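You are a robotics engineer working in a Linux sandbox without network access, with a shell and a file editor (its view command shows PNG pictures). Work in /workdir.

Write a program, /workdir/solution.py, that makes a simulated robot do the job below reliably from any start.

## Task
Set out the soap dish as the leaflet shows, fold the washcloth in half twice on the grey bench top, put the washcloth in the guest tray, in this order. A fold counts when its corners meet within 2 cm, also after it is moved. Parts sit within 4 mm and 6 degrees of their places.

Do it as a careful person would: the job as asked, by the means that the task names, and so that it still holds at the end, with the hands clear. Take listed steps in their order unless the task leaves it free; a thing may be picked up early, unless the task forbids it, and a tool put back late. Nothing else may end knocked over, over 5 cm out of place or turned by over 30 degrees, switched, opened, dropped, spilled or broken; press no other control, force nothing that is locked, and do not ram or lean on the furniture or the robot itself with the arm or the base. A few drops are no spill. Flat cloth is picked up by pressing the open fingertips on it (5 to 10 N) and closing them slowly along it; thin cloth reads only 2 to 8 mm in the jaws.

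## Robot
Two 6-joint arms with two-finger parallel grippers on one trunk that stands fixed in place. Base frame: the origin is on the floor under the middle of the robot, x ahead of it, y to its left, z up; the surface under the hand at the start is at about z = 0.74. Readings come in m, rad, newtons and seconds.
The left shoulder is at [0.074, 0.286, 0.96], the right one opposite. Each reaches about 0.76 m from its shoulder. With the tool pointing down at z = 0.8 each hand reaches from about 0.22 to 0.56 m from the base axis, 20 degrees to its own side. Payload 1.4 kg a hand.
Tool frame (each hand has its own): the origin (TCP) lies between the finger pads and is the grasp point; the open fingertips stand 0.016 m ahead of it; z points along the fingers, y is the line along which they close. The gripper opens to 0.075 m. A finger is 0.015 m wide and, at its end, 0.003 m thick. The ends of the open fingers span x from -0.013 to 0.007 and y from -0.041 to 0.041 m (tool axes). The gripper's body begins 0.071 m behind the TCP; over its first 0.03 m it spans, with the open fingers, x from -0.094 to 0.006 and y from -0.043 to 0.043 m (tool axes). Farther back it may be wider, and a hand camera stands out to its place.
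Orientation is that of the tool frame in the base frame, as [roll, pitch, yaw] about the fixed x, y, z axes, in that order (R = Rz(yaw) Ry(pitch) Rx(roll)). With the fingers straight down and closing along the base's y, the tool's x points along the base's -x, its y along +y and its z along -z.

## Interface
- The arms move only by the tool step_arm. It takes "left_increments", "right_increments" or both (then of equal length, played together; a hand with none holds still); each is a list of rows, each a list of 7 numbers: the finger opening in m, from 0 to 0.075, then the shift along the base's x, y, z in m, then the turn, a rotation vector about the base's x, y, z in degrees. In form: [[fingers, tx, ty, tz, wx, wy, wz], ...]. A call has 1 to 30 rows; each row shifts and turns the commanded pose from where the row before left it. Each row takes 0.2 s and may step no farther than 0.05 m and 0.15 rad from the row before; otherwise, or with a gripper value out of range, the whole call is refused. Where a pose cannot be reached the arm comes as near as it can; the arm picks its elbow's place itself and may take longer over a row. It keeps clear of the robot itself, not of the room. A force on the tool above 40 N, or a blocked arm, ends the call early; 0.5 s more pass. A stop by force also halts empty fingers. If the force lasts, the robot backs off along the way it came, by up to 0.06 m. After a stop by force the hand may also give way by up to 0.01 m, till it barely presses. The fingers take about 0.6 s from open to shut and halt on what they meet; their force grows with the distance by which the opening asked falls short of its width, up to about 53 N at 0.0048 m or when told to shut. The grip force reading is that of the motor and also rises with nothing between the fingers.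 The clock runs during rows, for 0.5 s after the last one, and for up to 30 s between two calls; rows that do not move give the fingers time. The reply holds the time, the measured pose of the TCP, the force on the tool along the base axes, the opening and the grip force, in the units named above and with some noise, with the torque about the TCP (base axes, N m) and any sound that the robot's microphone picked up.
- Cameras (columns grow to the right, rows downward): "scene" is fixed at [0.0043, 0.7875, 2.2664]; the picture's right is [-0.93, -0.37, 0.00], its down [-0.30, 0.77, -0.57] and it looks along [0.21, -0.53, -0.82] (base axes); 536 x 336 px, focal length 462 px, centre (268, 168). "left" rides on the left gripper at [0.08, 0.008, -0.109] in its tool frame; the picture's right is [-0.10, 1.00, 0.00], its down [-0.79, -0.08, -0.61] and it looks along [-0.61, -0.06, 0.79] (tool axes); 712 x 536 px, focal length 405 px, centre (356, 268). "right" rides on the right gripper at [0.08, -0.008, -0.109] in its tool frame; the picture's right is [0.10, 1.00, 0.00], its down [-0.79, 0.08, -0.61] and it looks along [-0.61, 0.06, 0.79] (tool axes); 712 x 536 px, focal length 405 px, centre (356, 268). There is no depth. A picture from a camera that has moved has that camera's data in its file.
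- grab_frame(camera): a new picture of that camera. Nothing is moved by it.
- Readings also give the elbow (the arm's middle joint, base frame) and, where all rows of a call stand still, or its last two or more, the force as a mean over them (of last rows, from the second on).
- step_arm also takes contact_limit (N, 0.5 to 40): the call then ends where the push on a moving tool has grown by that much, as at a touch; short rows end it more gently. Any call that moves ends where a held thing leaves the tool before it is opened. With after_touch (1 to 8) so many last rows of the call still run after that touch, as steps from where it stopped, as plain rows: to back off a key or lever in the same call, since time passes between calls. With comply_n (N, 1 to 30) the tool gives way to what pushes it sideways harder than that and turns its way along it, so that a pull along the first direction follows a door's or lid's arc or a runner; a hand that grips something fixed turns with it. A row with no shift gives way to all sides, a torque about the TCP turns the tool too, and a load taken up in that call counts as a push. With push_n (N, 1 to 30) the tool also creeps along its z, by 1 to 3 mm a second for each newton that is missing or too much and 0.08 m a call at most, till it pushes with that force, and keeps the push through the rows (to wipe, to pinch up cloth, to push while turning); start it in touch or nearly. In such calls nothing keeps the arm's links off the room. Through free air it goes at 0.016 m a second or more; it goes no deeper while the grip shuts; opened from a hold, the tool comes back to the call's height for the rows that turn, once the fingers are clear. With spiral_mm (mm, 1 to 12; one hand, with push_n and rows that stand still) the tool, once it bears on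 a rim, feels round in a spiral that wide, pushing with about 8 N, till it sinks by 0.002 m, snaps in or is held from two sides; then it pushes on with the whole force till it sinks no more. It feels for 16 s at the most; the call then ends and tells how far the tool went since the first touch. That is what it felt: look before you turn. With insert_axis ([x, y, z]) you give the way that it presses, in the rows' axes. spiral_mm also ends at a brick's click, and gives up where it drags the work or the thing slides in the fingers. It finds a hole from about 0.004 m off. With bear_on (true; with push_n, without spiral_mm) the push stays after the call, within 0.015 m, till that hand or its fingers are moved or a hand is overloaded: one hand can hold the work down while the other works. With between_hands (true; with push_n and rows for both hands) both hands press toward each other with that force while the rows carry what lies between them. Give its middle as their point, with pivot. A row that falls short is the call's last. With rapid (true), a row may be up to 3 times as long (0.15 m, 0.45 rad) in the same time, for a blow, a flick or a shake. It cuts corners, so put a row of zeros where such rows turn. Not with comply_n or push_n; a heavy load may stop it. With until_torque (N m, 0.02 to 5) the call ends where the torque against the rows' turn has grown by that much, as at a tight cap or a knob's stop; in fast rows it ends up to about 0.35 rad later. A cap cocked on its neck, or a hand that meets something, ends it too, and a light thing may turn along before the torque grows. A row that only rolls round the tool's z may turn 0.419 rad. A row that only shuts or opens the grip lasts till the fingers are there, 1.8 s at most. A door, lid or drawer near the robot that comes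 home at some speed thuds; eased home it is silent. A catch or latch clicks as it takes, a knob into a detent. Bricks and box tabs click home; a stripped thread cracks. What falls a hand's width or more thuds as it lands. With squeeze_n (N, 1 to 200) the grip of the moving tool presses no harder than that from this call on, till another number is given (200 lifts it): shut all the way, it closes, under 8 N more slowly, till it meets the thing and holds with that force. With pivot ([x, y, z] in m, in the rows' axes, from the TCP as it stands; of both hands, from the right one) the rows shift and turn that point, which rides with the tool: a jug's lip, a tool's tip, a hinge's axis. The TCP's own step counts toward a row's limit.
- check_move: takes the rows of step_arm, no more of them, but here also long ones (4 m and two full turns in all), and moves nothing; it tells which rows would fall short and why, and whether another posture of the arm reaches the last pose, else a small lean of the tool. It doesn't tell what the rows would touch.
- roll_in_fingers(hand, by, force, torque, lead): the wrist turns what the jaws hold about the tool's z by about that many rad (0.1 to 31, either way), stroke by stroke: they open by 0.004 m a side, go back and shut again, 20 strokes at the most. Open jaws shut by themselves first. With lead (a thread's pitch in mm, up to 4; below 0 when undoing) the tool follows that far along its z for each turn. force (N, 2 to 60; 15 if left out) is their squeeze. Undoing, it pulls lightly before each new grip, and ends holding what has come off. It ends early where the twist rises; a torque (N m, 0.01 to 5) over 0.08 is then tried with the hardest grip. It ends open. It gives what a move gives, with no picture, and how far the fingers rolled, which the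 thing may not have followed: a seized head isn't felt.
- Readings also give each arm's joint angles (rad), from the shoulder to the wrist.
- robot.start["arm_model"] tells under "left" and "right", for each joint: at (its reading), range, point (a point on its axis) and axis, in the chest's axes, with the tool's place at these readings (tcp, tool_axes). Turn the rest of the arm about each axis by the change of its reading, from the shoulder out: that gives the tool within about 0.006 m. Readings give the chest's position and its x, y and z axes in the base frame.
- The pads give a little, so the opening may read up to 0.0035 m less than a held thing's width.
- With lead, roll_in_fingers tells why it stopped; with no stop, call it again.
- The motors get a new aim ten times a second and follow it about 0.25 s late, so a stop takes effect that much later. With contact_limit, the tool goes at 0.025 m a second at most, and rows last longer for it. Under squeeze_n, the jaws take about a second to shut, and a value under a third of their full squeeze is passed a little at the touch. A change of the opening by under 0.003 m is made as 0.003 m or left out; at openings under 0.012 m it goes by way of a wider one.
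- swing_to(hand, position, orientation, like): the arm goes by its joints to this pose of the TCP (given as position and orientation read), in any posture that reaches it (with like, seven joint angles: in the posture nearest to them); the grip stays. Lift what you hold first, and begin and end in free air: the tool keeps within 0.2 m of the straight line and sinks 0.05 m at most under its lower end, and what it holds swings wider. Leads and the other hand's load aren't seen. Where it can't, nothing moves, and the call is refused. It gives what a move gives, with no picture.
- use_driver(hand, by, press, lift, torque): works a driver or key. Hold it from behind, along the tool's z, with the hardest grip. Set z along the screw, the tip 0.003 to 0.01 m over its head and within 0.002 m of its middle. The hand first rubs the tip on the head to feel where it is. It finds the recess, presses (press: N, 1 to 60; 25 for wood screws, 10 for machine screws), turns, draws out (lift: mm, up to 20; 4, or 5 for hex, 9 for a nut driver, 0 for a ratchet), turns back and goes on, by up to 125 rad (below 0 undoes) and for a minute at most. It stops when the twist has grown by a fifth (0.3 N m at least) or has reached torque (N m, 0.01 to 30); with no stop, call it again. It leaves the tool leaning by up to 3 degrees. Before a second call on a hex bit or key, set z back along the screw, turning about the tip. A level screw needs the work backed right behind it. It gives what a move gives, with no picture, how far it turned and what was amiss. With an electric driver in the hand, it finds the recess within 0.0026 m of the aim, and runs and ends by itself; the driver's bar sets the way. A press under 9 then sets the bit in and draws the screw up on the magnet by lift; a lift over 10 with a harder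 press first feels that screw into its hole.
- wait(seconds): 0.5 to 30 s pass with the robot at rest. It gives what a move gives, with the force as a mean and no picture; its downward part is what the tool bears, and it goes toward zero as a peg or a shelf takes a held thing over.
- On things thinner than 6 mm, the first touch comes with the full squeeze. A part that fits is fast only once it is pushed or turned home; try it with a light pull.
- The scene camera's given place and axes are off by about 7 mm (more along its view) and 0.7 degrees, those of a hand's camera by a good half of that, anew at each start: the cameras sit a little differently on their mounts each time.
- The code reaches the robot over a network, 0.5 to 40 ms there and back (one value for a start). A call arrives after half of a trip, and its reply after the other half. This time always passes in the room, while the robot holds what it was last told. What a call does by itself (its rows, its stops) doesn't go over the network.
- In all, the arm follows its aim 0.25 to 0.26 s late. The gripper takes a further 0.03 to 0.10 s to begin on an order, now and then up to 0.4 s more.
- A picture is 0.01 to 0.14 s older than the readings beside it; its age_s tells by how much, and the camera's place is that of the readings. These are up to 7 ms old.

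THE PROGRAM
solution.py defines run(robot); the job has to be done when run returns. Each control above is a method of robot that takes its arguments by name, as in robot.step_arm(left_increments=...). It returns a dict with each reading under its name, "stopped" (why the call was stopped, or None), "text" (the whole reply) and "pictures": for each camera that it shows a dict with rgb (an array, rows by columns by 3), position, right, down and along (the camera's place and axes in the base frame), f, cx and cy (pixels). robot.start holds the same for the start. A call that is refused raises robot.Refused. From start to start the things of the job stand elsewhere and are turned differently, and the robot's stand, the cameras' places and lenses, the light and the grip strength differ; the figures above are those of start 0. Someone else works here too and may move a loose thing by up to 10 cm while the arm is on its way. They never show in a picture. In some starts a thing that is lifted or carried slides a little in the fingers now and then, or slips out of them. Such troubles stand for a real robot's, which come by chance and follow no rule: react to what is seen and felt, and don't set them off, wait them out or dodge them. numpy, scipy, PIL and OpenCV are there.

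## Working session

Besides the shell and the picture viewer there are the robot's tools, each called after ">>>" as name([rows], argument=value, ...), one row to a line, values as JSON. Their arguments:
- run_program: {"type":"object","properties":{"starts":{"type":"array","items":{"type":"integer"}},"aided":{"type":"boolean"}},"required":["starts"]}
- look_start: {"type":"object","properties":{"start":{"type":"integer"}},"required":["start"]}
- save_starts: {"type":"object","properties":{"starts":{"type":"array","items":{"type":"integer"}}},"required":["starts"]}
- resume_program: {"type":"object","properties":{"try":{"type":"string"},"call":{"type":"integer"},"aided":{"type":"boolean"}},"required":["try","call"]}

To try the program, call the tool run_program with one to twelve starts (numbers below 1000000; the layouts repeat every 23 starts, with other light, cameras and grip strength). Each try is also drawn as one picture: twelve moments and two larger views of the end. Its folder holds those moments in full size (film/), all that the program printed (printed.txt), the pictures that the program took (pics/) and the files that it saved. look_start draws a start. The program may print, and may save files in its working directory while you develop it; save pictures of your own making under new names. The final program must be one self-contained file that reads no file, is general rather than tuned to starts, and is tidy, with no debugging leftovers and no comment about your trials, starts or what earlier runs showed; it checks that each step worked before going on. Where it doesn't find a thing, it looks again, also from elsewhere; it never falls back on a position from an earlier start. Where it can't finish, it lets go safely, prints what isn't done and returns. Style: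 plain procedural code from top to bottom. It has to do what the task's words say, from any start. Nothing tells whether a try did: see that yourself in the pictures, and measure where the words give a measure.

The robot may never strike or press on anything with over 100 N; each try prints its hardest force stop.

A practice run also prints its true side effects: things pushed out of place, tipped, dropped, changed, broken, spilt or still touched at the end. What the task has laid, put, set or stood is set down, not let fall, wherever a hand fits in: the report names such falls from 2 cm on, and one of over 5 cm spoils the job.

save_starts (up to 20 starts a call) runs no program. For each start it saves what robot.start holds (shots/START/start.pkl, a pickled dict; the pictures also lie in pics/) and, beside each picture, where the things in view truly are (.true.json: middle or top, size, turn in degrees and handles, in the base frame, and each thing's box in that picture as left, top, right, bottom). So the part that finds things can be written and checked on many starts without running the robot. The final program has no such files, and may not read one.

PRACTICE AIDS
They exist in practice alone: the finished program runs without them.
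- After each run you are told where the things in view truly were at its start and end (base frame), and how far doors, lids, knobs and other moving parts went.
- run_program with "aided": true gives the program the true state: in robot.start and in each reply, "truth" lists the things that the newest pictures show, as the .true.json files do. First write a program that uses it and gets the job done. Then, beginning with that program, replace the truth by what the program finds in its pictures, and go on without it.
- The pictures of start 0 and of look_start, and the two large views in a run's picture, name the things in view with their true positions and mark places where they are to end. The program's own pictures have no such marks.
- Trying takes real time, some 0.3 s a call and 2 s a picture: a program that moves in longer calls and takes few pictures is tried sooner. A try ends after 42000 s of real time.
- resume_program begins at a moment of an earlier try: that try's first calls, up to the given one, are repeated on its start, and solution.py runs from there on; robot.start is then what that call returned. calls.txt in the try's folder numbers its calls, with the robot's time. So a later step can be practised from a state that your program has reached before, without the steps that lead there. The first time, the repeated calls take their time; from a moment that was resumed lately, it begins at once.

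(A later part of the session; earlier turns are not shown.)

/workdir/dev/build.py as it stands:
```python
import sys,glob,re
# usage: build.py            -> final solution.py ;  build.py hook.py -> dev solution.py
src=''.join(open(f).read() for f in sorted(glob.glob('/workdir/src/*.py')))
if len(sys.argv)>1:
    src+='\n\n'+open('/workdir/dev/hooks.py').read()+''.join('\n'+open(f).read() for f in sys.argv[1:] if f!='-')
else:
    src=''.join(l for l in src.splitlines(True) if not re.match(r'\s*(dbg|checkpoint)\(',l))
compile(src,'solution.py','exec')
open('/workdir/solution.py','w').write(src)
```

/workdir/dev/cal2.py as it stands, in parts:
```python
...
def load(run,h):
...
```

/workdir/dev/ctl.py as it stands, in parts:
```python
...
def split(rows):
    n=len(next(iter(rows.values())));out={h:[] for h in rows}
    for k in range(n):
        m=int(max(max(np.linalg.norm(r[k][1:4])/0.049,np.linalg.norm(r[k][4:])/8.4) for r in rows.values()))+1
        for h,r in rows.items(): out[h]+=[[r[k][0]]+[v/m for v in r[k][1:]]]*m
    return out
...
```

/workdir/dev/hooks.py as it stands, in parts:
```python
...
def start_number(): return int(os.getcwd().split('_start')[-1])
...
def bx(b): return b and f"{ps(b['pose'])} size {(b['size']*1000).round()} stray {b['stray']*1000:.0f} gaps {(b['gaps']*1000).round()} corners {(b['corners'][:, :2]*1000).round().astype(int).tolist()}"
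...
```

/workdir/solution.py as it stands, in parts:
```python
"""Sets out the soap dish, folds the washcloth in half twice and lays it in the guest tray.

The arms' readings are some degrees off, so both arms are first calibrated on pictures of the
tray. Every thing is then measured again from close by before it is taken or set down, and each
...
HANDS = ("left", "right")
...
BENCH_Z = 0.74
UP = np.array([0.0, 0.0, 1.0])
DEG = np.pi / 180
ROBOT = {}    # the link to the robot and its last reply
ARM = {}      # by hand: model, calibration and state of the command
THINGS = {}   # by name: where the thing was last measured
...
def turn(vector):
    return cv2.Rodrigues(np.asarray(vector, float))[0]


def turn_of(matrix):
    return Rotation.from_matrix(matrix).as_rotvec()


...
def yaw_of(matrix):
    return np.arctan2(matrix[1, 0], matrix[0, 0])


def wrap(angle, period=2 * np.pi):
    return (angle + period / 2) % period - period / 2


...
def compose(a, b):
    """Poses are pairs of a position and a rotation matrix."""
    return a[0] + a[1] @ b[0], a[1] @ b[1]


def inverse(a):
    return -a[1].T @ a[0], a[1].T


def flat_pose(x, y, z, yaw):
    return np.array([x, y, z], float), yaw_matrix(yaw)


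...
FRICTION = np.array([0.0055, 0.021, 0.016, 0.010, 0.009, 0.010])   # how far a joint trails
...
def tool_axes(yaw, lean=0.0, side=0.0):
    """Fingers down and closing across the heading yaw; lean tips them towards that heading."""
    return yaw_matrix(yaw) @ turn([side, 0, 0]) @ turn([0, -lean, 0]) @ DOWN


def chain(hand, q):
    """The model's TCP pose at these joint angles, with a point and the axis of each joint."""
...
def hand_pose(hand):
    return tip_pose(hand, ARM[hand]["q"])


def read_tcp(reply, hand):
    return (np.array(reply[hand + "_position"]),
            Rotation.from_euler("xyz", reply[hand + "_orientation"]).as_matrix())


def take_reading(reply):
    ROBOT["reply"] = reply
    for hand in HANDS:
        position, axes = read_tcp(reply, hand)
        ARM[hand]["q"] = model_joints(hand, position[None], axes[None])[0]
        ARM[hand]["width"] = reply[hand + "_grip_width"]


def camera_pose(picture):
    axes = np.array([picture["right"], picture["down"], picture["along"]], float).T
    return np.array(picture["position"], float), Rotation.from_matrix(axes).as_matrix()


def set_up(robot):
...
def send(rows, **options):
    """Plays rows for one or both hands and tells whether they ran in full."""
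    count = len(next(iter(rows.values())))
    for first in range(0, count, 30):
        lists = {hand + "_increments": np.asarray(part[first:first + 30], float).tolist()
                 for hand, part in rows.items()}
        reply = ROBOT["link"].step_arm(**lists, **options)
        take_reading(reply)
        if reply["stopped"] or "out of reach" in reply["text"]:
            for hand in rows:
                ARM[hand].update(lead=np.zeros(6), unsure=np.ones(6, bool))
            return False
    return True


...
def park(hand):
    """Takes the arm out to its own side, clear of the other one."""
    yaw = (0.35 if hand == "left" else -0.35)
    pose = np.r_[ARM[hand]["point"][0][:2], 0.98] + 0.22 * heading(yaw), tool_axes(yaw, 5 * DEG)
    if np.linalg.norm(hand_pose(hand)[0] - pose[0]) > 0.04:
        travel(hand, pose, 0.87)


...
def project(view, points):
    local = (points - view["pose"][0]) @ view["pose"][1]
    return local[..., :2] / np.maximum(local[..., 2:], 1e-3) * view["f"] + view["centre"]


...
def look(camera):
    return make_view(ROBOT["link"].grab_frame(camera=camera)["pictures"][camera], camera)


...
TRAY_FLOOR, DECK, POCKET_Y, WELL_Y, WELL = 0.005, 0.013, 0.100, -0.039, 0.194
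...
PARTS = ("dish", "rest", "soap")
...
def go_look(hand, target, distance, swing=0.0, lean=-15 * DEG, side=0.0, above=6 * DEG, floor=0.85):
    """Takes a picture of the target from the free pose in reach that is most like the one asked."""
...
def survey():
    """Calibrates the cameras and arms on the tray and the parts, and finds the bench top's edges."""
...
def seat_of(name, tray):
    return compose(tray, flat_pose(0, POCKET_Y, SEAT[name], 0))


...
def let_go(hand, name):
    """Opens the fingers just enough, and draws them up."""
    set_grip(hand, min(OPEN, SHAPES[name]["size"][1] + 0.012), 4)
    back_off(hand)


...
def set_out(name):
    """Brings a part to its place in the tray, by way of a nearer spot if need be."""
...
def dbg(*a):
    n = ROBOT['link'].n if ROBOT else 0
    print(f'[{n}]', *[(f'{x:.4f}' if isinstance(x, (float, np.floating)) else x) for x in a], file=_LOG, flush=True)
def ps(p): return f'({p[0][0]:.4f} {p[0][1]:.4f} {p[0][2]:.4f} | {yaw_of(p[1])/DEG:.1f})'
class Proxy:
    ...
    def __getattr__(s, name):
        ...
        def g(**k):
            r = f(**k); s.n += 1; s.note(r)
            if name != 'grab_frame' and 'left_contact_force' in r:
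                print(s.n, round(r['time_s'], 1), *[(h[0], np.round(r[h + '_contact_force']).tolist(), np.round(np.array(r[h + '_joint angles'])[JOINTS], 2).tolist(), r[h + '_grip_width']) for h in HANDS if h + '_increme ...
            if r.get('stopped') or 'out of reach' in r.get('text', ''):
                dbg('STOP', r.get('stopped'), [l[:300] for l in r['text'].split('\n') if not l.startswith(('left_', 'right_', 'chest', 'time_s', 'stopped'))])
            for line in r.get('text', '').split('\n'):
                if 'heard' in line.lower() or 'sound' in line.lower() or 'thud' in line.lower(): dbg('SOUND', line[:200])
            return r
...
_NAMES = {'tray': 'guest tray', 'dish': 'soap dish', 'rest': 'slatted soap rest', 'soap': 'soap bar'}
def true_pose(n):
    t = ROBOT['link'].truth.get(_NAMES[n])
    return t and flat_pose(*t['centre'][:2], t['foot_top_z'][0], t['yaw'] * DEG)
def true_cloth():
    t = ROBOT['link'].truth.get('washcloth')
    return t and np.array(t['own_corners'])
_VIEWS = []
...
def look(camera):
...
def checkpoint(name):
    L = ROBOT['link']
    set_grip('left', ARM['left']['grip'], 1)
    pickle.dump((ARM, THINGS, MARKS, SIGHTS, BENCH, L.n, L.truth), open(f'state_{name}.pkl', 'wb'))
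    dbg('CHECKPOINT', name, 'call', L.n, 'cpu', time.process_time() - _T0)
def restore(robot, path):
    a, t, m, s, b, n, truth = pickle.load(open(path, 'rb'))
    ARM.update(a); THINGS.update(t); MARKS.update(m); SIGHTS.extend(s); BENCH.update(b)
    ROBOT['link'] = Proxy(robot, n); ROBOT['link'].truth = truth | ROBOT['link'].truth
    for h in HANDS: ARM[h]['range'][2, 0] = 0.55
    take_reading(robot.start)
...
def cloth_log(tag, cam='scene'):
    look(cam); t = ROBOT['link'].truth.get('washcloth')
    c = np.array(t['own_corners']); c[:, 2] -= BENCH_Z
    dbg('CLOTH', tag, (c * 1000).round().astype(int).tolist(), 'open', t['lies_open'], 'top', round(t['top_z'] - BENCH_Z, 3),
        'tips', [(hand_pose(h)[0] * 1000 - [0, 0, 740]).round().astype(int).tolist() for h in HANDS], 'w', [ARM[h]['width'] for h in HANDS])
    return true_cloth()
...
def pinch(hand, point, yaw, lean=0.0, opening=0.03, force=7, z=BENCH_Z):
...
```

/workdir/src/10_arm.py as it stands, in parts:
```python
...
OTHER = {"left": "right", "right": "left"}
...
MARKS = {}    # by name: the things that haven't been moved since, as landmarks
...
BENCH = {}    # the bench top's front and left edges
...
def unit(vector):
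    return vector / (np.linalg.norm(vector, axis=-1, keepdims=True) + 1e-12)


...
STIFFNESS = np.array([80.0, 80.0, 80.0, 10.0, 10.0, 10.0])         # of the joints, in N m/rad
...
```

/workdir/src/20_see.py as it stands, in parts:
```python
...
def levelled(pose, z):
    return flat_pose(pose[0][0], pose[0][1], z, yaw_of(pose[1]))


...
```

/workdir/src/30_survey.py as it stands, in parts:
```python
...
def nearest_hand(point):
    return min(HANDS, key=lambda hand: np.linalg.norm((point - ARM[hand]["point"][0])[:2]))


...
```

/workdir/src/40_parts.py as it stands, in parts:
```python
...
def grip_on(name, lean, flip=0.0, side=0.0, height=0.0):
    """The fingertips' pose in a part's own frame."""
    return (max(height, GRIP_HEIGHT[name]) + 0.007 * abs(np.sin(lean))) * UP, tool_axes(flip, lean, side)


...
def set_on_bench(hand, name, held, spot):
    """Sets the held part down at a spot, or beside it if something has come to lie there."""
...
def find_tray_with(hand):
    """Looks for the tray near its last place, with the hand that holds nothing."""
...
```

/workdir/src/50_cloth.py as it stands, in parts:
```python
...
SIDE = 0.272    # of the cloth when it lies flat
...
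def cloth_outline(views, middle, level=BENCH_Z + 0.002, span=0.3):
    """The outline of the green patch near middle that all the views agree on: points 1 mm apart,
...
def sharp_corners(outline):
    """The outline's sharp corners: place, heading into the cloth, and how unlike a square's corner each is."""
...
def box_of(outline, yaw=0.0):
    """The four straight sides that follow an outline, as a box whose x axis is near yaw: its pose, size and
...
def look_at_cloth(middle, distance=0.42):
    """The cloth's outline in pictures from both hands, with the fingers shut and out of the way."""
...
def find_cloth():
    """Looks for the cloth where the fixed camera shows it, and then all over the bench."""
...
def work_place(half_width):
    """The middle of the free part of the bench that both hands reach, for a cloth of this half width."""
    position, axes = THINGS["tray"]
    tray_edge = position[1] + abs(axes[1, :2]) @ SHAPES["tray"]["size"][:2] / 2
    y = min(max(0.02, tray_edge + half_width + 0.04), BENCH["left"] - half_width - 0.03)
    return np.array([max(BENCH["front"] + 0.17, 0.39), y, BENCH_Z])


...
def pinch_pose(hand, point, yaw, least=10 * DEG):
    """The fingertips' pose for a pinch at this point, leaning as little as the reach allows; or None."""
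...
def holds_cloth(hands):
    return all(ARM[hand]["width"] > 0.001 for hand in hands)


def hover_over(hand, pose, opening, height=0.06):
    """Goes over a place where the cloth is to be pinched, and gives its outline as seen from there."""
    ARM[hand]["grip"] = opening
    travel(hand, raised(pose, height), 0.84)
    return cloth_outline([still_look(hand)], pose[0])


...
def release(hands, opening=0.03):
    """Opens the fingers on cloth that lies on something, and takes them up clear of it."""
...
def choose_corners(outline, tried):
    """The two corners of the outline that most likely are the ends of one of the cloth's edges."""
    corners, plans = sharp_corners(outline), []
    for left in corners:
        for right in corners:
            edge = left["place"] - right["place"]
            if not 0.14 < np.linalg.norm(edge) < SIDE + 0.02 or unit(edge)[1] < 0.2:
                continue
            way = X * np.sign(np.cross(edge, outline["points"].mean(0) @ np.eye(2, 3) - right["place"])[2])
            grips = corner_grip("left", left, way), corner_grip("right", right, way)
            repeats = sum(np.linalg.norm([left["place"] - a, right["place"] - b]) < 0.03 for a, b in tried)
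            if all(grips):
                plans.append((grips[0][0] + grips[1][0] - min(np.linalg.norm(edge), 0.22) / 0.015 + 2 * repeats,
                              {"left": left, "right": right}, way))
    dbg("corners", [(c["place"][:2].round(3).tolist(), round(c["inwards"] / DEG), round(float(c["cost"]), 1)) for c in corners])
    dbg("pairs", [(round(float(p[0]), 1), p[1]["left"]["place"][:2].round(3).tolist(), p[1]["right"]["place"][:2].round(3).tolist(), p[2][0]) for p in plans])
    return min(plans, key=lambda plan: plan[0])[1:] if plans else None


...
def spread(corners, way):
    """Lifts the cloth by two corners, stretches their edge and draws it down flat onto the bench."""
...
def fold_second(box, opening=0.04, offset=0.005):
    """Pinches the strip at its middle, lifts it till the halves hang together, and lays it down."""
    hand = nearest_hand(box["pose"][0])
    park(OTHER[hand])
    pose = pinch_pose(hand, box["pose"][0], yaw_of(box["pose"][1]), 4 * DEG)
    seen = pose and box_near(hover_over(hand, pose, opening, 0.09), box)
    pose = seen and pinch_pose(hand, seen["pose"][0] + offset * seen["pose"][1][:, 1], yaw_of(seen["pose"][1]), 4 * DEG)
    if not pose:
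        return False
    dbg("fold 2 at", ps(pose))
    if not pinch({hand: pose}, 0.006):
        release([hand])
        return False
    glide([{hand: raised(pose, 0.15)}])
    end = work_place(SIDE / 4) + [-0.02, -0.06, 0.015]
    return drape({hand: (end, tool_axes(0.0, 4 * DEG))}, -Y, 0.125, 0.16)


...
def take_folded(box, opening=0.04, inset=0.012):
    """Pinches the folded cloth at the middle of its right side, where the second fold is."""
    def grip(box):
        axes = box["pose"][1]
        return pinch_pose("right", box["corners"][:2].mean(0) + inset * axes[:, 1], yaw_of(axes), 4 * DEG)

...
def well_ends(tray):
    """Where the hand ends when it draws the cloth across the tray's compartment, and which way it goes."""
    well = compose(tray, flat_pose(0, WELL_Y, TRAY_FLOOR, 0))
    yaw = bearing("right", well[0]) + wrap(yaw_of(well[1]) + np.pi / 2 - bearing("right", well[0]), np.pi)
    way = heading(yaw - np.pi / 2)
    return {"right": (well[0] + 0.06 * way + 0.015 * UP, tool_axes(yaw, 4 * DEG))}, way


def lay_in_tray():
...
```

View /workdir/view/m.png

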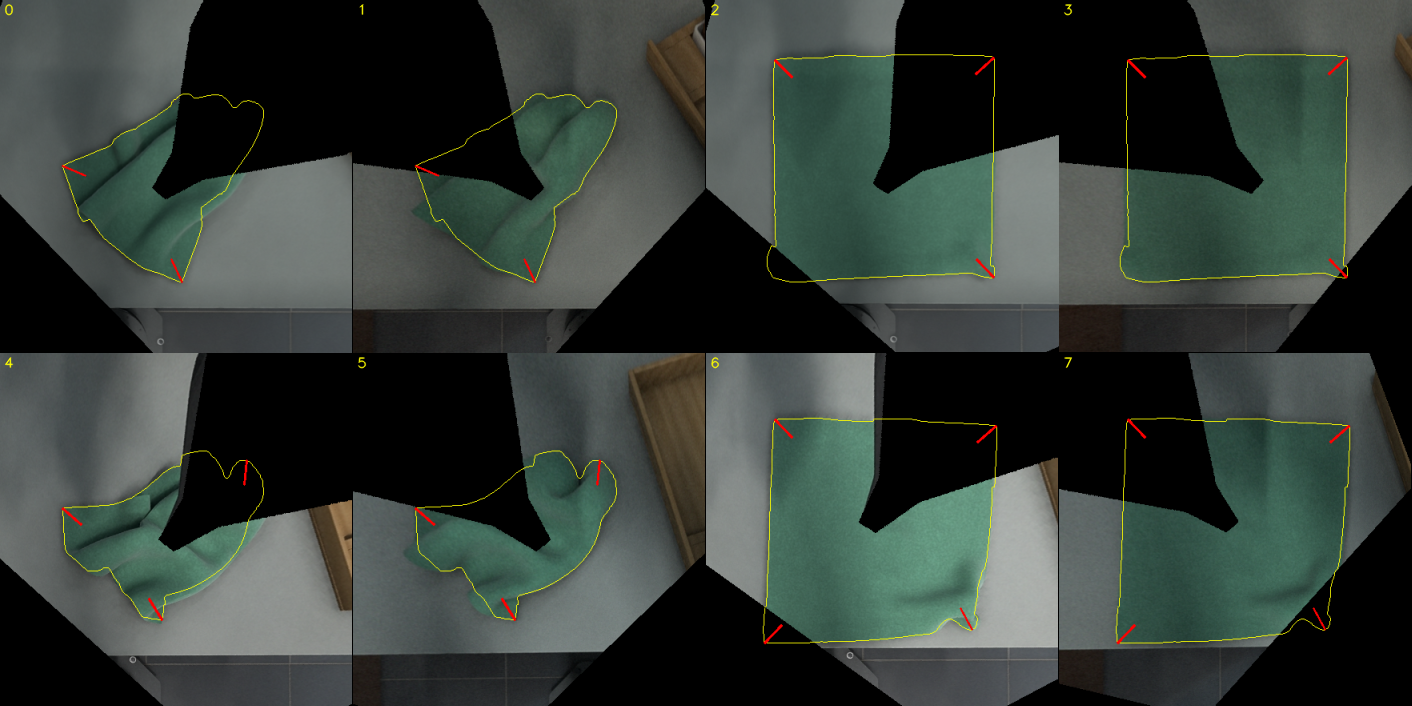

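```bash
cd /workdir && cat > dev/x7.py <<'E'
# cloth variants
def arc(a, b, shares, rise=0.42, end=0.012):
    return [{h: (np.r_[(a[h][0] + (b[h] - a[h][0]) * (1 - np.cos(t)) / 2)[:2], BENCH_Z + end + rise * np.linalg.norm(b[h] - a[h][0]) * np.sin(t)], a[h][1]) for h in a} for t in np.pi * np.array(shares)]
def flip_first(box):
    poses, ends = {}, {}
    for hand, side, near, far in (('left', 1, 3, 2), ('right', -1, 0, 1)):
        def grip(b):
            ax = b['pose'][1]
            return pinch_pose(hand, b['corners'][near] + ax @ [0.010, -side * 0.018, 0], yaw_of(ax) - side * np.pi / 2, 12 * DEG)
        pose = grip(box); o = hover_over(hand, pose, 0.03)
        c = o and [c for c in sharp_corners(o) if np.linalg.norm(c['place'] - box['corners'][near]) < 0.015]
        dbg('flip corner', c and (c[0]['place'] - box['corners'][near]) * 1000)
        poses[hand] = (pose[0] + (c[0]['place'] - box['corners'][near] if c else 0), pose[1])
        ends[hand] = box['corners'][far] + box['pose'][1] @ [0.0, -side * 0.018, 0]
    if not pinch(poses): release(HANDS); return False
    glide(arc(poses, ends, np.linspace(0.1, 0.5, 5))); cloth_log('top')
    glide(arc(poses, ends, np.linspace(0.6, 1, 5), end=0.011), 0.014); cloth_log('over')
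    dbg('over', [(hand_pose(h)[0] - ends[h]) * 1000 for h in HANDS])
    release(HANDS); return True
def flip_second(box, opening=0.04):
    hand = 'left'; park('right')
    def grip(b): return pinch_pose(hand, b['corners'][:2].mean(0) + (opening / 2 - 0.006) * b['pose'][1][:, 1], yaw_of(b['pose'][1]), 4 * DEG)
    pose = grip(box); o = hover_over(hand, pose, opening)
    if not pinch({hand: pose}, 0.006): release([hand]); return False
    ends = {hand: box['corners'][2:].mean(0)}
    glide(arc({hand: pose}, ends, np.linspace(0.1, 0.5, 5), end=0.017)); cloth_log('top'); look(hand)
    glide(arc({hand: pose}, ends, np.linspace(0.6, 1, 5), end=0.017), 0.014); cloth_log('over'); look(hand)
    release([hand]); return True
def take_open(box):
    ax = box['pose'][1]
    pose = pinch_pose('right', box['corners'][2:].mean(0) - 0.016 * ax[:, 1], yaw_of(ax), 4 * DEG); park('left')
    if not pose: return False
    hover_over('right', pose, 0.04)
    if not pinch({'right': pose}, 0.010): release(['right']); return False
    glide([{'right': (pose[0] - 0.03 * ax[:, 1] + 0.09 * UP, pose[1])}, {'right': (pose[0] - 0.05 * ax[:, 1] + 0.17 * UP, pose[1])}])
    return holds_cloth(['right'])
def seen_box(tag, middle, distance=0.42):
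    o = look_at_cloth(middle, distance); b = o and box_of(o)
    dbg('BOX', tag, bx(b)); cloth_log(tag)
    return o, b
def true_gap(pairs):
    c = true_cloth(); return max(np.linalg.norm(c[i] - c[j]) for i, j in pairs)
ALL = [(i, j) for i in range(4) for j in range(i)]
def cloth_experiment(f1, f2, c1, c2):
    print('variant', f1, f2, c1, c2, end=': ')
    outline = find_cloth(); cloth_log('heap'); tried = []
    for attempt in range(3):
        choice = choose_corners(outline, tried)
        if not choice: return print('no corners')
        tried.append((choice[0]['left']['place'], choice[0]['right']['place']))
        spread(*choice)
        outline, box = seen_box('flat', work_place(SIDE / 2))
        op = ROBOT['link'].truth['washcloth']['lies_open']; print('open', op, end=' ')
        if op > 0.94: break
    else: return print()
    checkpoint('flat')
    for _ in range(2):
        if (fold_first if f1 == 'A' else flip_first)(box): break
        outline, box = seen_box('flat again', box['pose'][0])
    outline, box = seen_box('half', work_place(SIDE / 2), 0.36)
    g = min(true_gap([(0, 3), (1, 2)]), true_gap([(0, 1), (2, 3)])); print('half', round(g * 1000), end=' ')
    checkpoint('half')
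    if g > 0.05: return print()
    for _ in range(2):
        if {'T': lambda b: fold_second(b), 'W': lambda b: fold_second(b, 0.065), 'E': flip_second}[f2](box): break
        outline, box = seen_box('half again', box['pose'][0], 0.36)
    outline, box = seen_box('quarter', box['pose'][0], 0.3)
    print('quarter', round(true_gap(ALL) * 1000), end=' ')
    checkpoint('quarter')
    takes = {'S': take_folded, 'I': lambda b: take_folded(b, 0.04, 0.024), 'O': take_open}
    if true_gap(ALL) > 0.07: return print()
    if takes[c1](box):
        look('right')
        end = work_place(SIDE / 4) + [-0.02, -0.06, 0.015]
        if c1 == 'O': drape({'right': (end + 0.11 * Y, tool_axes(0, 4 * DEG))}, Y, 0.125, 0.135)
        else: drape({'right': (end, tool_axes(0, 4 * DEG))}, -Y, 0.125, 0.135)
    outline, box = seen_box('moved', box['pose'][0], 0.3)
    print('moved', round(true_gap(ALL) * 1000), end=' ')
    if takes[c2](box): lay_in_tray()
    well = compose(THINGS['tray'], flat_pose(0, WELL_Y, 0, 0))
    ARM['right']['grip'] = 0.0; v = go_look('right', well[0], 0.3, lean=-20 * DEG, above=12 * DEG)
    o = v and cloth_outline([v], well[0], BENCH_Z + 0.012, 0.14); dbg('BOX tray', ps(well), bx(o and box_of(o, yaw_of(well[1]))))
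    park('right'); cloth_log('tray'); print('tray', round(true_gap(ALL) * 1000))
E
cat > dev/e7.py <<'E'
VARIANTS = {0:'ATSS', 1:'AWSS', 2:'AEIS', 4:'ATIS', 6:'BWOS', 8:'AESS', 13:'ATOS', 14:'BESS', 15:'AWIS', 17:'AEOS', 20:'BTSS', 22:'ATSI'}
def parts_report():
    t=true_pose('tray')
    for n in PARTS:
        p=ROBOT['link'].truth.get(_NAMES[n])
        if p and t:
            o=compose(inverse(seat_of(n,t)),true_pose(n)); print(n,(o[0]*1000).round(0),round(wrap(yaw_of(o[1]),np.pi)/DEG),p['tilt'],end='; ')
    print()
def run(robot):
    set_up(Proxy(robot))
    assert survey()
    checkpoint('survey')
    for name in PARTS:
        try: print(name,set_out(name),end=' ')
        except Exception:
            dbg(traceback.format_exc()); print(name, 'EXC', end=' ')
            for h in HANDS: let_go(h)
        checkpoint(name)
    park('right'); look('scene')
    parts_report()
    checkpoint('parts')
    cloth_experiment(*VARIANTS[start_number() % 23])
E
cat > dev/fake.py <<'E'
# offline stand-in: exact kinematics, cloth drawn as a polygon that follows a script. usage: fake.py run variant
import sys, os, pickle, glob
os.makedirs('/tmp/fake_start0', exist_ok=True); os.chdir('/tmp/fake_start0')
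exec(compile(open('/workdir/solution.py').read(), '/workdir/solution.py', 'exec'))
class Fake:
    class Refused(Exception): pass
    def __init__(s, run):
        s.a, t, m, si, b, n, s.truth0 = pickle.load(open(f'/workdir/runs/{run}/state_parts.pkl', 'rb'))
        ARM.update(s.a); s.cmd = {h: chain(h, s.a[h]['q'])[0] for h in HANDS}; s.w = {h: 0.05 for h in HANDS}
        s.pics = pickle.load(open(f'/workdir/shots/{int(run.split("start")[1]) % 23}/start.pkl', 'rb'))['pictures']
        s.t = 0; c = np.array(s.truth0['washcloth']['own_corners']); s.poly = np.array([c[2], c[1], c[1] + [0.02, 0.1, 0], c[3]]); s.start = s.reply(); s.low = 9
    def reply(s):
        r = {'stopped': None, 'text': '', 'time_s': s.t}
        for h in HANDS:
            r.update({h + '_position': s.cmd[h][0].tolist(), h + '_orientation': Rotation.from_matrix(s.cmd[h][1]).as_euler('xyz').tolist(), h + '_grip_width': s.w[h], h + '_contact_force': [0, 0, 0], h + '_joint angles': [0] * 7})
        r['truth'] = [dict(s.truth0['washcloth'], lies_open=1.0, own_corners=np.tile(s.poly[0], (4, 1)).tolist())]
        return r
    def step_arm(s, **k):
        for h in HANDS:
            rows = k.get(h + '_increments', [])
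            assert len(rows) <= 30 and (h + '_increments' not in k or rows)
            for row in rows:
                assert 0 <= row[0] <= 0.075 and np.linalg.norm(row[1:4]) <= 0.05 and np.linalg.norm(row[4:]) * DEG <= 0.15, row
                s.cmd[h] = s.cmd[h][0] + row[1:4], turn(np.array(row[4:]) * DEG) @ s.cmd[h][1]; s.w[h] = max(row[0], 0.004)
        if 'left_increments' in k and 'right_increments' in k: assert len(k['left_increments']) == len(k['right_increments'])
        s.t += 0.5 + 0.2 * max(len(k.get(h + '_increments', [])) for h in HANDS)
        return s.reply()
    def grab_frame(s, camera):
        p = dict(s.pics[camera]); im = np.full(p['rgb'].shape, 130, np.uint8)
        pose = compose(hand_pose(camera), ARM[camera]['camera']) if camera in HANDS else camera_pose(p)
        P = np.concatenate([np.linspace(a, b, 20) for a, b in zip(s.poly, np.roll(s.poly, 1, 0))]); P[:, 2] = 0.742
        u = project({'pose': pose, 'f': p['f'], 'centre': np.array([p['cx'], p['cy']]) - 0.5}, P)
        cv2.fillPoly(im, [np.clip(u, -5000, 5000).round().astype(np.int32)], (60, 130, 90)); p['rgb'] = im
        return s.reply() | {'pictures': {camera: p}}
F = Fake(sys.argv[1]); restore(F, f'/workdir/runs/{sys.argv[1]}/state_parts.pkl')
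# no friction in the stand-in
FRICTION[:] = 0; STIFFNESS[:] = 1e5
for h in HANDS: ARM[h]['lead'][:] = 0
_drape = drape
def rect(c, sx, sy): return np.array([c + [a * sx / 2, b * sy / 2, 0] for a, b in ((-1, -1), (1, -1), (1, 1), (-1, 1))])
def drape(ends, way, length, run_up):
    r = _drape(ends, way, length, run_up); c = np.mean([p[0] for p in ends.values()], 0) - way * length / 2
    F.poly = rect(c, SIDE, SIDE) if length > 0.2 else rect(c, SIDE / 2, SIDE) if len(ends) == 2 else rect(c, SIDE / 2, SIDE / 2)
    return r
if 'flip_first' in globals():
    _f1, _f2 = flip_first, flip_second
    def flip_first(b): r = _f1(b); F.poly = rect(b['pose'][0] + 0.068 * X, SIDE / 2, SIDE); return r
    def flip_second(b): r = _f2(b); F.poly = rect(b['pose'][0] + 0.068 * Y, SIDE / 2, SIDE / 2); return r
_glide = glide
def glide(stops, *a, **k):
    r = _glide(stops, *a, **k)
    for h, p in stops[-1].items():
        e = np.linalg.norm(hand_pose(h)[0] - p[0]); t = np.linalg.norm(turn_of(hand_pose(h)[1] @ p[1].T)) / DEG
        if e > 0.003 or t > 8: dbg('  GLIDE', h, ps(p), 'short', round(e * 1000), 'tip', round(t))
    return r
exec(sys.argv[2]); print('time', F.t, 'calls', ROBOT['link'].n)
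E
python3 dev/build.py dev/x7.py dev/e7.py && for a in "011_start0 ATSS" "011_start22 BWOS" "011_start8 AEIS"; do set -- $a; python3 dev/fake.py $1 "cloth_experiment(*'$2')"; grep -vE "CLOTH|hanging|pressed|over \[|closed" /tmp/fake_start0/dbg.txt | cut -c1-200 | head -60; done
```

```text
variant A T S S: open 1.0 half 0 quarter 0 moved 0 tray 0
time 262.79999999999967 calls 487
[349] corners [([0.488, -0.086], 119, 0.1), ([0.268, 0.005], 12, 0.5)]
[349] pairs [(-14.1, [0.268, 0.005], [0.488, -0.086], np.float64(-1.0))]
[353] corner left {'place': array([0.2681, 0.0054, 0.74  ]), 'inwards': np.float64(0.2007848008501399), 'cost': np.float64(0.4958498329720025)} [{'place': array([0.2681, 0.0046, 0.74  ]), 'inwards': n
[363] corner right {'place': array([ 0.4879, -0.0856,  0.74  ]), 'inwards': np.float64(2.0732091275711313), 'cost': np.float64(0.07196047504303157)} [{'place': array([ 0.4875, -0.0855,  0.74  ]), 'inw
[370] stretched [0.0002 0.2396 0.    ]
[371]   GLIDE left (0.5660 0.1564 1.0307 | 144.0) short 0 tip 26
[371]   GLIDE right (0.5660 -0.0836 1.0307 | -144.0) short 0 tip 30
[374] draped [array([-0.0225, -0.0001,  0.0074]), array([-0.0253,  0.1149, -0.0279])] 
[384] BOX flat (0.4237 0.0365 0.7400 | 0.0) size [273. 272.] stray 1 gaps [1. 2. 1. 1.] corners [[287, -100], [560, -100], [560, 173], [287, 172]]
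[386] CHECKPOINT flat call 386 cpu 1.2908
[389] box near ([[0.0, 1.0], [-0.0, -6.0], [-1.0, -0.0], [-0.0, 0.0]], array([0.2724, 0.2748]), 0.0008320091839816786)
[392] box near ([[0.0, -0.0], [-1.0, 0.0], [0.0, 0.0], [-0.0, 1.0]], array([0.2728, 0.2727]), 0.0009896238504069103)
[392] fold 1 at ['(0.4256 0.1546 0.7400 | 89.6)', '(0.4258 -0.0817 0.7400 | -90.0)']
[402] draped [array([-0.1807, -0.1837,  0.0153]), array([-0.    ,  0.0374, -0.0374])] 
[412] BOX half (0.4137 0.0364 0.7400 | -0.0) size [136. 272.] stray 1 gaps [1. 1. 1. 1.] corners [[345, -100], [482, -100], [482, 172], [346, 172]]
[414] CHECKPOINT half call 414 cpu 1.9648
[418] box near ([[0.0, 0.0], [-0.0, 0.0], [-0.0, 0.0], [0.0, -0.0]], array([0.136, 0.272]), 0.0008272357134409004)
[418] fold 2 at (0.4137 0.0414 0.7400 | -180.0)
[428] draped [array([0.074 , 0.0722, 0.0101])] 
[437] BOX quarter (0.3962 0.0224 0.7400 | 0.0) size [136. 136.] stray 1 gaps [0. 1. 1. 1.] corners [[328, -46], [464, -46], [465, 90], [328, 90]]
[439] CHECKPOINT quarter call 439 cpu 2.4775
[442] box near ([[-0.0, -0.0], [0.0, -0.0], [-0.0, 0.0], [1.0, -0.0]], array([0.136 , 0.1362]), 0.000653765144059004)
[442] carry at (0.3963 -0.0336 0.7400 | -179.9)
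[450]   GLIDE right (0.3960 0.0950 0.8825 | 180.0) short 0 tip 13
[453] draped [array([ 0.0006,  0.125 , -0.0513])] 
[463] BOX moved (0.3962 0.0224 0.7400 | 0.0) size [136. 136.] stray 1 gaps [1. 1. 1. 0.] corners [[328, -46], [464, -46], [464, 91], [328, 90]]
[467] box near ([[-0.0, -0.0], [-0.0, -0.0], [-0.0, -0.0], [-0.0, 0.0]], array([0.136, 0.136]), 0.0003637857735157013)
[467] carry at (0.3962 -0.0336 0.7400 | -180.0)
[476] measure tray right [0.] (332, '(0.4965 -0.3030 0.7400 | -57.3)')
[480] draped [array([ 0.0072, -0.1507, -0.0372])] 
[485] BOX tray (0.4636 -0.3240 0.7400 | -57.3) (0.4581 -0.3205 0.7400 | -90.0) size [131. 131.] stray 1 gaps [1. 1. 1. 1.] corners [[393, -255], [393, -386], [524, -386], [524, -255]]
variant B W O S: open 1.0 half 0 quarter 0 moved 0 tray 0
time 319.5999999999998 calls 586
[426] corners [([0.412, 0.252], -95, 0.0), ([0.269, 0.105], 12, 0.4)]
[426] pairs [(-13.2, [0.412, 0.252], [0.269, 0.105], np.float64(-1.0))]
[430] corner left {'place': array([0.4115, 0.2518, 0.74  ]), 'inwards': np.float64(-1.6586145286894296), 'cost': np.float64(0.048168925911615375)} [{'place': array([0.4119, 0.2517, 0.74  ]), 'inwards'
[439] corner right {'place': array([0.2686, 0.1049, 0.74  ]), 'inwards': np.float64(0.20751721135509527), 'cost': np.float64(0.4150736704345057)} [{'place': array([0.2693, 0.1058, 0.74  ]), 'inwards':
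[445]   GLIDE right (0.3700 -0.0167 1.0400 | -162.0) short 0 tip 9
[446] stretched [-0.0001  0.24    0.    ]
[447]   GLIDE left (0.5440 0.2133 1.0307 | 144.0) short 0 tip 20
[447]   GLIDE right (0.5440 -0.0267 1.0307 | -144.0) short 0 tip 32
[450] draped [array([-0.0366,  0.0239,  0.0057]), array([-0.0416,  0.1014, -0.0376])] 
[460] BOX flat (0.4018 0.0934 0.7400 | -0.1) size [273. 272.] stray 1 gaps [2. 1. 2. 1.] corners [[265, -43], [538, -43], [539, 230], [265, 229]]
[462] CHECKPOINT flat call 462 cpu 1.2248
[465] flip corner [ 0.3478 -0.3727  0.    ]
[468] flip corner [1.0793 1.0544 0.    ]
[476]   GLIDE right (0.5381 -0.0249 0.7510 | -90.1) short 0 tip 9
[503] BOX half (0.4700 0.0936 0.7400 | 0.1) size [137. 272.] stray 1 gaps [1. 1. 2. 1.] corners [[402, -43], [538, -42], [539, 230], [402, 229]]
[505] CHECKPOINT half call 505 cpu 2.4405
[509] box near ([[0.0, 0.0], [-0.0, -0.0], [-1.0, -0.0], [0.0, 0.0]], array([0.1361, 0.2721]), 0.0008423032327482754)
[509] fold 2 at (0.4700 0.0986 0.7400 | 180.0)
[519] draped [array([-0.1519, -0.1169,  0.0551])] 
[536] BOX quarter (0.3742 0.0279 0.7400 | 0.0) size [136. 136.] stray 1 gaps [2. 1. 1. 1.] corners [[306, -41], [442, -40], [443, 96], [306, 96]]
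[538] CHECKPOINT quarter call 538 cpu 3.2396
[552] draped [array([-0.0818,  0.1484, -0.073 ])] 
[562] BOX moved (0.3742 0.0129 0.7400 | 0.0) size [136. 136.] stray 0 gaps [1. 1. 1. 1.] corners [[306, -55], [442, -55], [442, 81], [306, 81]]
[566] box near ([[-0.0, 0.0], [-0.0, -0.0], [0.0, 0.0], [-0.0, 0.0]], array([0.136, 0.136]), 0.0003637969493865967)
[566] carry at (0.3742 -0.0431 0.7400 | 180.0)
[573]   GLIDE right (0.5579 -0.1922 0.9500 | -176.3) short 0 tip 20
[575] measure tray right [0.] (176, '(0.5190 -0.1947 0.7400 | 93.7)')
[576]   GLIDE right (0.5530 -0.1174 0.8882 | -176.3) short 0 tip 17
[579] draped [array([ 0.0237,  0.0272, -0.0679])] 
[584] BOX tray (0.5579 -0.1922 0.7400 | 93.7) (0.5522 -0.1892 0.7400 | 90.0) size [131. 131.] stray 1 gaps [1. 1. 1. 1.] corners [[618, -255], [618, -124], [486, -124], [487, -255]]
variant A E I S: open 1.0 half 0 quarter 0 moved 0 tray 0
time 343.49999999999955 calls 472
[317] corners [([0.438, -0.086], 119, 0.1), ([0.218, 0.005], 13, 0.5)]
[317] pairs [(-14.1, [0.218, 0.005], [0.438, -0.086], np.float64(-1.0))]
[321] corner left {'place': array([0.2182, 0.0046, 0.74  ]), 'inwards': np.float64(0.22427547250626845), 'cost': np.float64(0.5205576507382402)} [{'place': array([0.2188, 0.0058, 0.74  ]), 'inwards': 
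[331] corner right {'place': array([ 0.438 , -0.0861,  0.74  ]), 'inwards': np.float64(2.07024545006121), 'cost': np.float64(0.092324962402286)} [{'place': array([ 0.4376, -0.0861,  0.74  ]), 'inwards
[338] stretched [ 0.0003  0.2397 -0.    ]
[339]   GLIDE left (0.5400 0.1400 1.0307 | 144.0) short 0 tip 23
[339]   GLIDE right (0.5400 -0.1000 1.0307 | -144.0) short 0 tip 26
[342] draped [array([ 0.0404,  0.0207, -0.002 ]), array([-0.12  ,  0.013 ,  0.0212])] 
[352] BOX flat (0.3976 0.0200 0.7400 | -0.0) size [273. 272.] stray 1 gaps [1. 1. 1. 1.] corners [[261, -116], [534, -116], [534, 156], [261, 156]]
[354] CHECKPOINT flat call 354 cpu 2.4271
[357] box near ([[0.0, -2.0], [-1.0, -0.0], [-1.0, -0.0], [-0.0, 0.0]], array([0.2721, 0.2732]), 0.001071555973818738)
[360] box near ([[0.0, -0.0], [-1.0, -0.0], [0.0, 4.0], [-0.0, -0.0]], array([0.2727, 0.2737]), 0.0013418252476793467)
[360] fold 1 at ['(0.3998 0.1381 0.7400 | 90.1)', '(0.3998 -0.0980 0.7400 | -89.8)']
[370] draped [array([-0.0237, -0.0089, -0.0027]), array([ 0.0721, -0.0837,  0.0144])] 
[380] BOX half (0.3876 0.0200 0.7400 | -0.0) size [137. 272.] stray 1 gaps [1. 1. 0. 1.] corners [[319, -116], [456, -116], [456, 156], [320, 156]]
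[382] CHECKPOINT half call 382 cpu 3.1066
[414] BOX quarter (0.3879 0.0880 0.7400 | -0.1) size [136. 136.] stray 1 gaps [1. 1. 1. 1.] corners [[320, 20], [456, 20], [456, 156], [320, 156]]
[416] CHECKPOINT quarter call 416 cpu 3.9684
[419] box near ([[0.0, -0.0], [0.0, -0.0], [-0.0, -0.0], [-0.0, -0.0]], array([0.136, 0.136]), 0.0008217320795085303)
[419] carry at (0.3878 0.0440 0.7400 | -180.0)
[425]   GLIDE right (0.3878 0.0940 0.9100 | -180.0) short 0 tip 15
[427]   GLIDE right (0.3700 0.0950 0.8825 | 180.0) short 0 tip 10
[430] draped [array([-0.0935,  0.1353,  0.0293])] 
[448] BOX moved (0.3703 0.0225 0.7400 | -0.0) size [136. 136.] stray 1 gaps [1. 1. 1. 1.] corners [[302, -45], [438, -45], [438, 91], [302, 90]]
[452] box near ([[0.0, 0.0], [-0.0, -0.0], [-0.0, -0.0], [-0.0, 0.0]], array([0.136, 0.136]), 0.000363767147064209)
[452] carry at (0.3702 -0.0335 0.7400 | 180.0)
[461] measure tray right [0.] (238, '(0.4110 -0.2876 0.7400 | 91.4)')
[465] draped [array([0.0014, 0.0119, 0.0374])] 
[470] BOX tray (0.4500 -0.2867 0.7400 | 91.4) (0.4475 -0.2822 0.7400 | 90.0) size [131. 131.] stray 1 gaps [1. 1. 1. 1.] corners [[513, -348], [513, -217], [382, -217], [382, -348]]
```

```bash
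cd /workdir && python3 - <<'E'
p='/workdir/src/50_cloth.py'; s=open(p).read()
s=s.replace("unit(edge)[1] < 0.2:","unit(edge)[1] < 0.4:")
s=s.replace('''    hand = nearest_hand(box["pose"][0])
    park(OTHER[hand])
    pose = pinch_pose(hand, box["pose"][0], yaw_of(box["pose"][1]), 4 * DEG)''','''    end = work_place(SIDE / 4) + [-0.02, -0.06, 0.015]
    hand = nearest_hand(end + 0.08 * Y)
    park(OTHER[hand])
    pose = pinch_pose(hand, box["pose"][0], yaw_of(box["pose"][1]))''')
s=s.replace('''yaw_of(seen["pose"][1]), 4 * DEG)
    if not pose:
        return False
    dbg("fold 2''','''yaw_of(seen["pose"][1]))
    if not pose:
        return False
    dbg("fold 2''')
s=s.replace('''    end = work_place(SIDE / 4) + [-0.02, -0.06, 0.015]
    return drape({hand: (end, tool_axes(0.0, 4 * DEG))}, -Y, 0.125, 0.16)''','''    return drape({hand: (end, seen["pose"][1].T @ pose[1])}, -Y, 0.125, 0.16)''')
s=s.replace("inset * axes[:, 1], yaw_of(axes), 4 * DEG)","inset * axes[:, 1], yaw_of(axes), 14 * DEG)")
s=s.replace("0.015 * UP, tool_axes(yaw, 4 * DEG))}, way","0.015 * UP, tool_axes(yaw, 14 * DEG))}, way")
open(p,'w').write(s)
p='/workdir/dev/x7.py'; s=open(p).read()
s=s.replace("tool_axes(0, 4 * DEG)","tool_axes(0, 14 * DEG)").replace("yaw_of(ax), 4 * DEG); park","yaw_of(ax), 14 * DEG); park").replace("yaw_of(b['pose'][1]), 4 * DEG)","yaw_of(b['pose'][1]), 8 * DEG)")
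open(p,'w').write(s)
E
python3 dev/build.py dev/x7.py dev/e7.py && for a in "011_start17 ATSS" "011_start22 AWOS"; do set -- $a; python3 dev/fake.py $1 "cloth_experiment(*'$2')"; grep GLIDE /tmp/fake_start0/dbg.txt; done
cat > /tmp/pp.py <<'E'
_,THINGS0,M0,S0,B0,_,_=pickle.load(open(f'/workdir/runs/{sys.argv[1]}/state_survey.pkl','rb')); THINGS.update(THINGS0); BENCH.update(B0)
rng=np.random.default_rng(0)
def fit(view,name,pose,*a,**k): return {'pose':(pose[0]+rng.normal(0,0.0007,3),pose[1]),'share':0.9,'count':200,'normal':np.eye(6),'pull':np.zeros(6)}
def holds(h,n): return True
def note_sight(view,name,found): THINGS[name]=levelled(found['pose'],BENCH_Z); MARKS.setdefault(name,{'place':np.zeros(3)})
SUNK['dish']=-1
for n in PARTS: print(n,set_out(n))
find_tray_with('left'); print(set_on_bench('left','soap',inverse(grip_on('soap',0.1)),flat_pose(0.4,0.1,BENCH_Z,0)))
E
python3 dev/fake.py 011_start4 "exec(open('/tmp/pp.py').read())"; grep -E "plan|draw" /tmp/fake_start0/dbg.txt | cut -c1-200 | head
```

```text
variant A T S S: no corners
time 14.499999999999998 calls 445
variant A W O S: open 1.0 half 0 quarter 0 moved 0 tray 0
time 284.09999999999985 calls 571
[445]   GLIDE right (0.3700 -0.0167 1.0400 | -162.0) short 0 tip 9
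[447]   GLIDE left (0.5440 0.2133 1.0307 | 144.0) short 0 tip 20
[447]   GLIDE right (0.5440 -0.0267 1.0307 | -144.0) short 0 tip 32
[558]   GLIDE right (0.5579 -0.1922 0.9500 | -176.3) short 0 tip 10
dish True
rest True
soap True
True
time 253.09999999999985 calls 626
[416] plan dish [(1.5, 'right', 20, None)]
[492] plan rest [(inf, 'right', -20, None), (inf, 'left', -20, '(0.2800 -0.2800 0.7400 | 0.0)'), (inf, 'right', -20, '(0.2800 -0.2800 0.7400 | 0.0)')]
[500] draw rest left 33.0000 0.0000 (0.6641 0.2386 0.7657 | 174.1) [0.6638 0.2391 0.7666]
[501] drawn (0.5940 0.2461 0.7647 | 174.1)
[509] plan rest [(inf, 'right', -20, None), (7.3, 'left', 10, '(0.3000 -0.1000 0.7400 | 90.0)'), (inf, 'right', -20, '(0.2800 -0.2800 0.7400 | 0.0)')]
[527] plan rest [(0.2, 'right', 5, None)]
[574] plan soap [(4.3, 'right', 35, None)]
```

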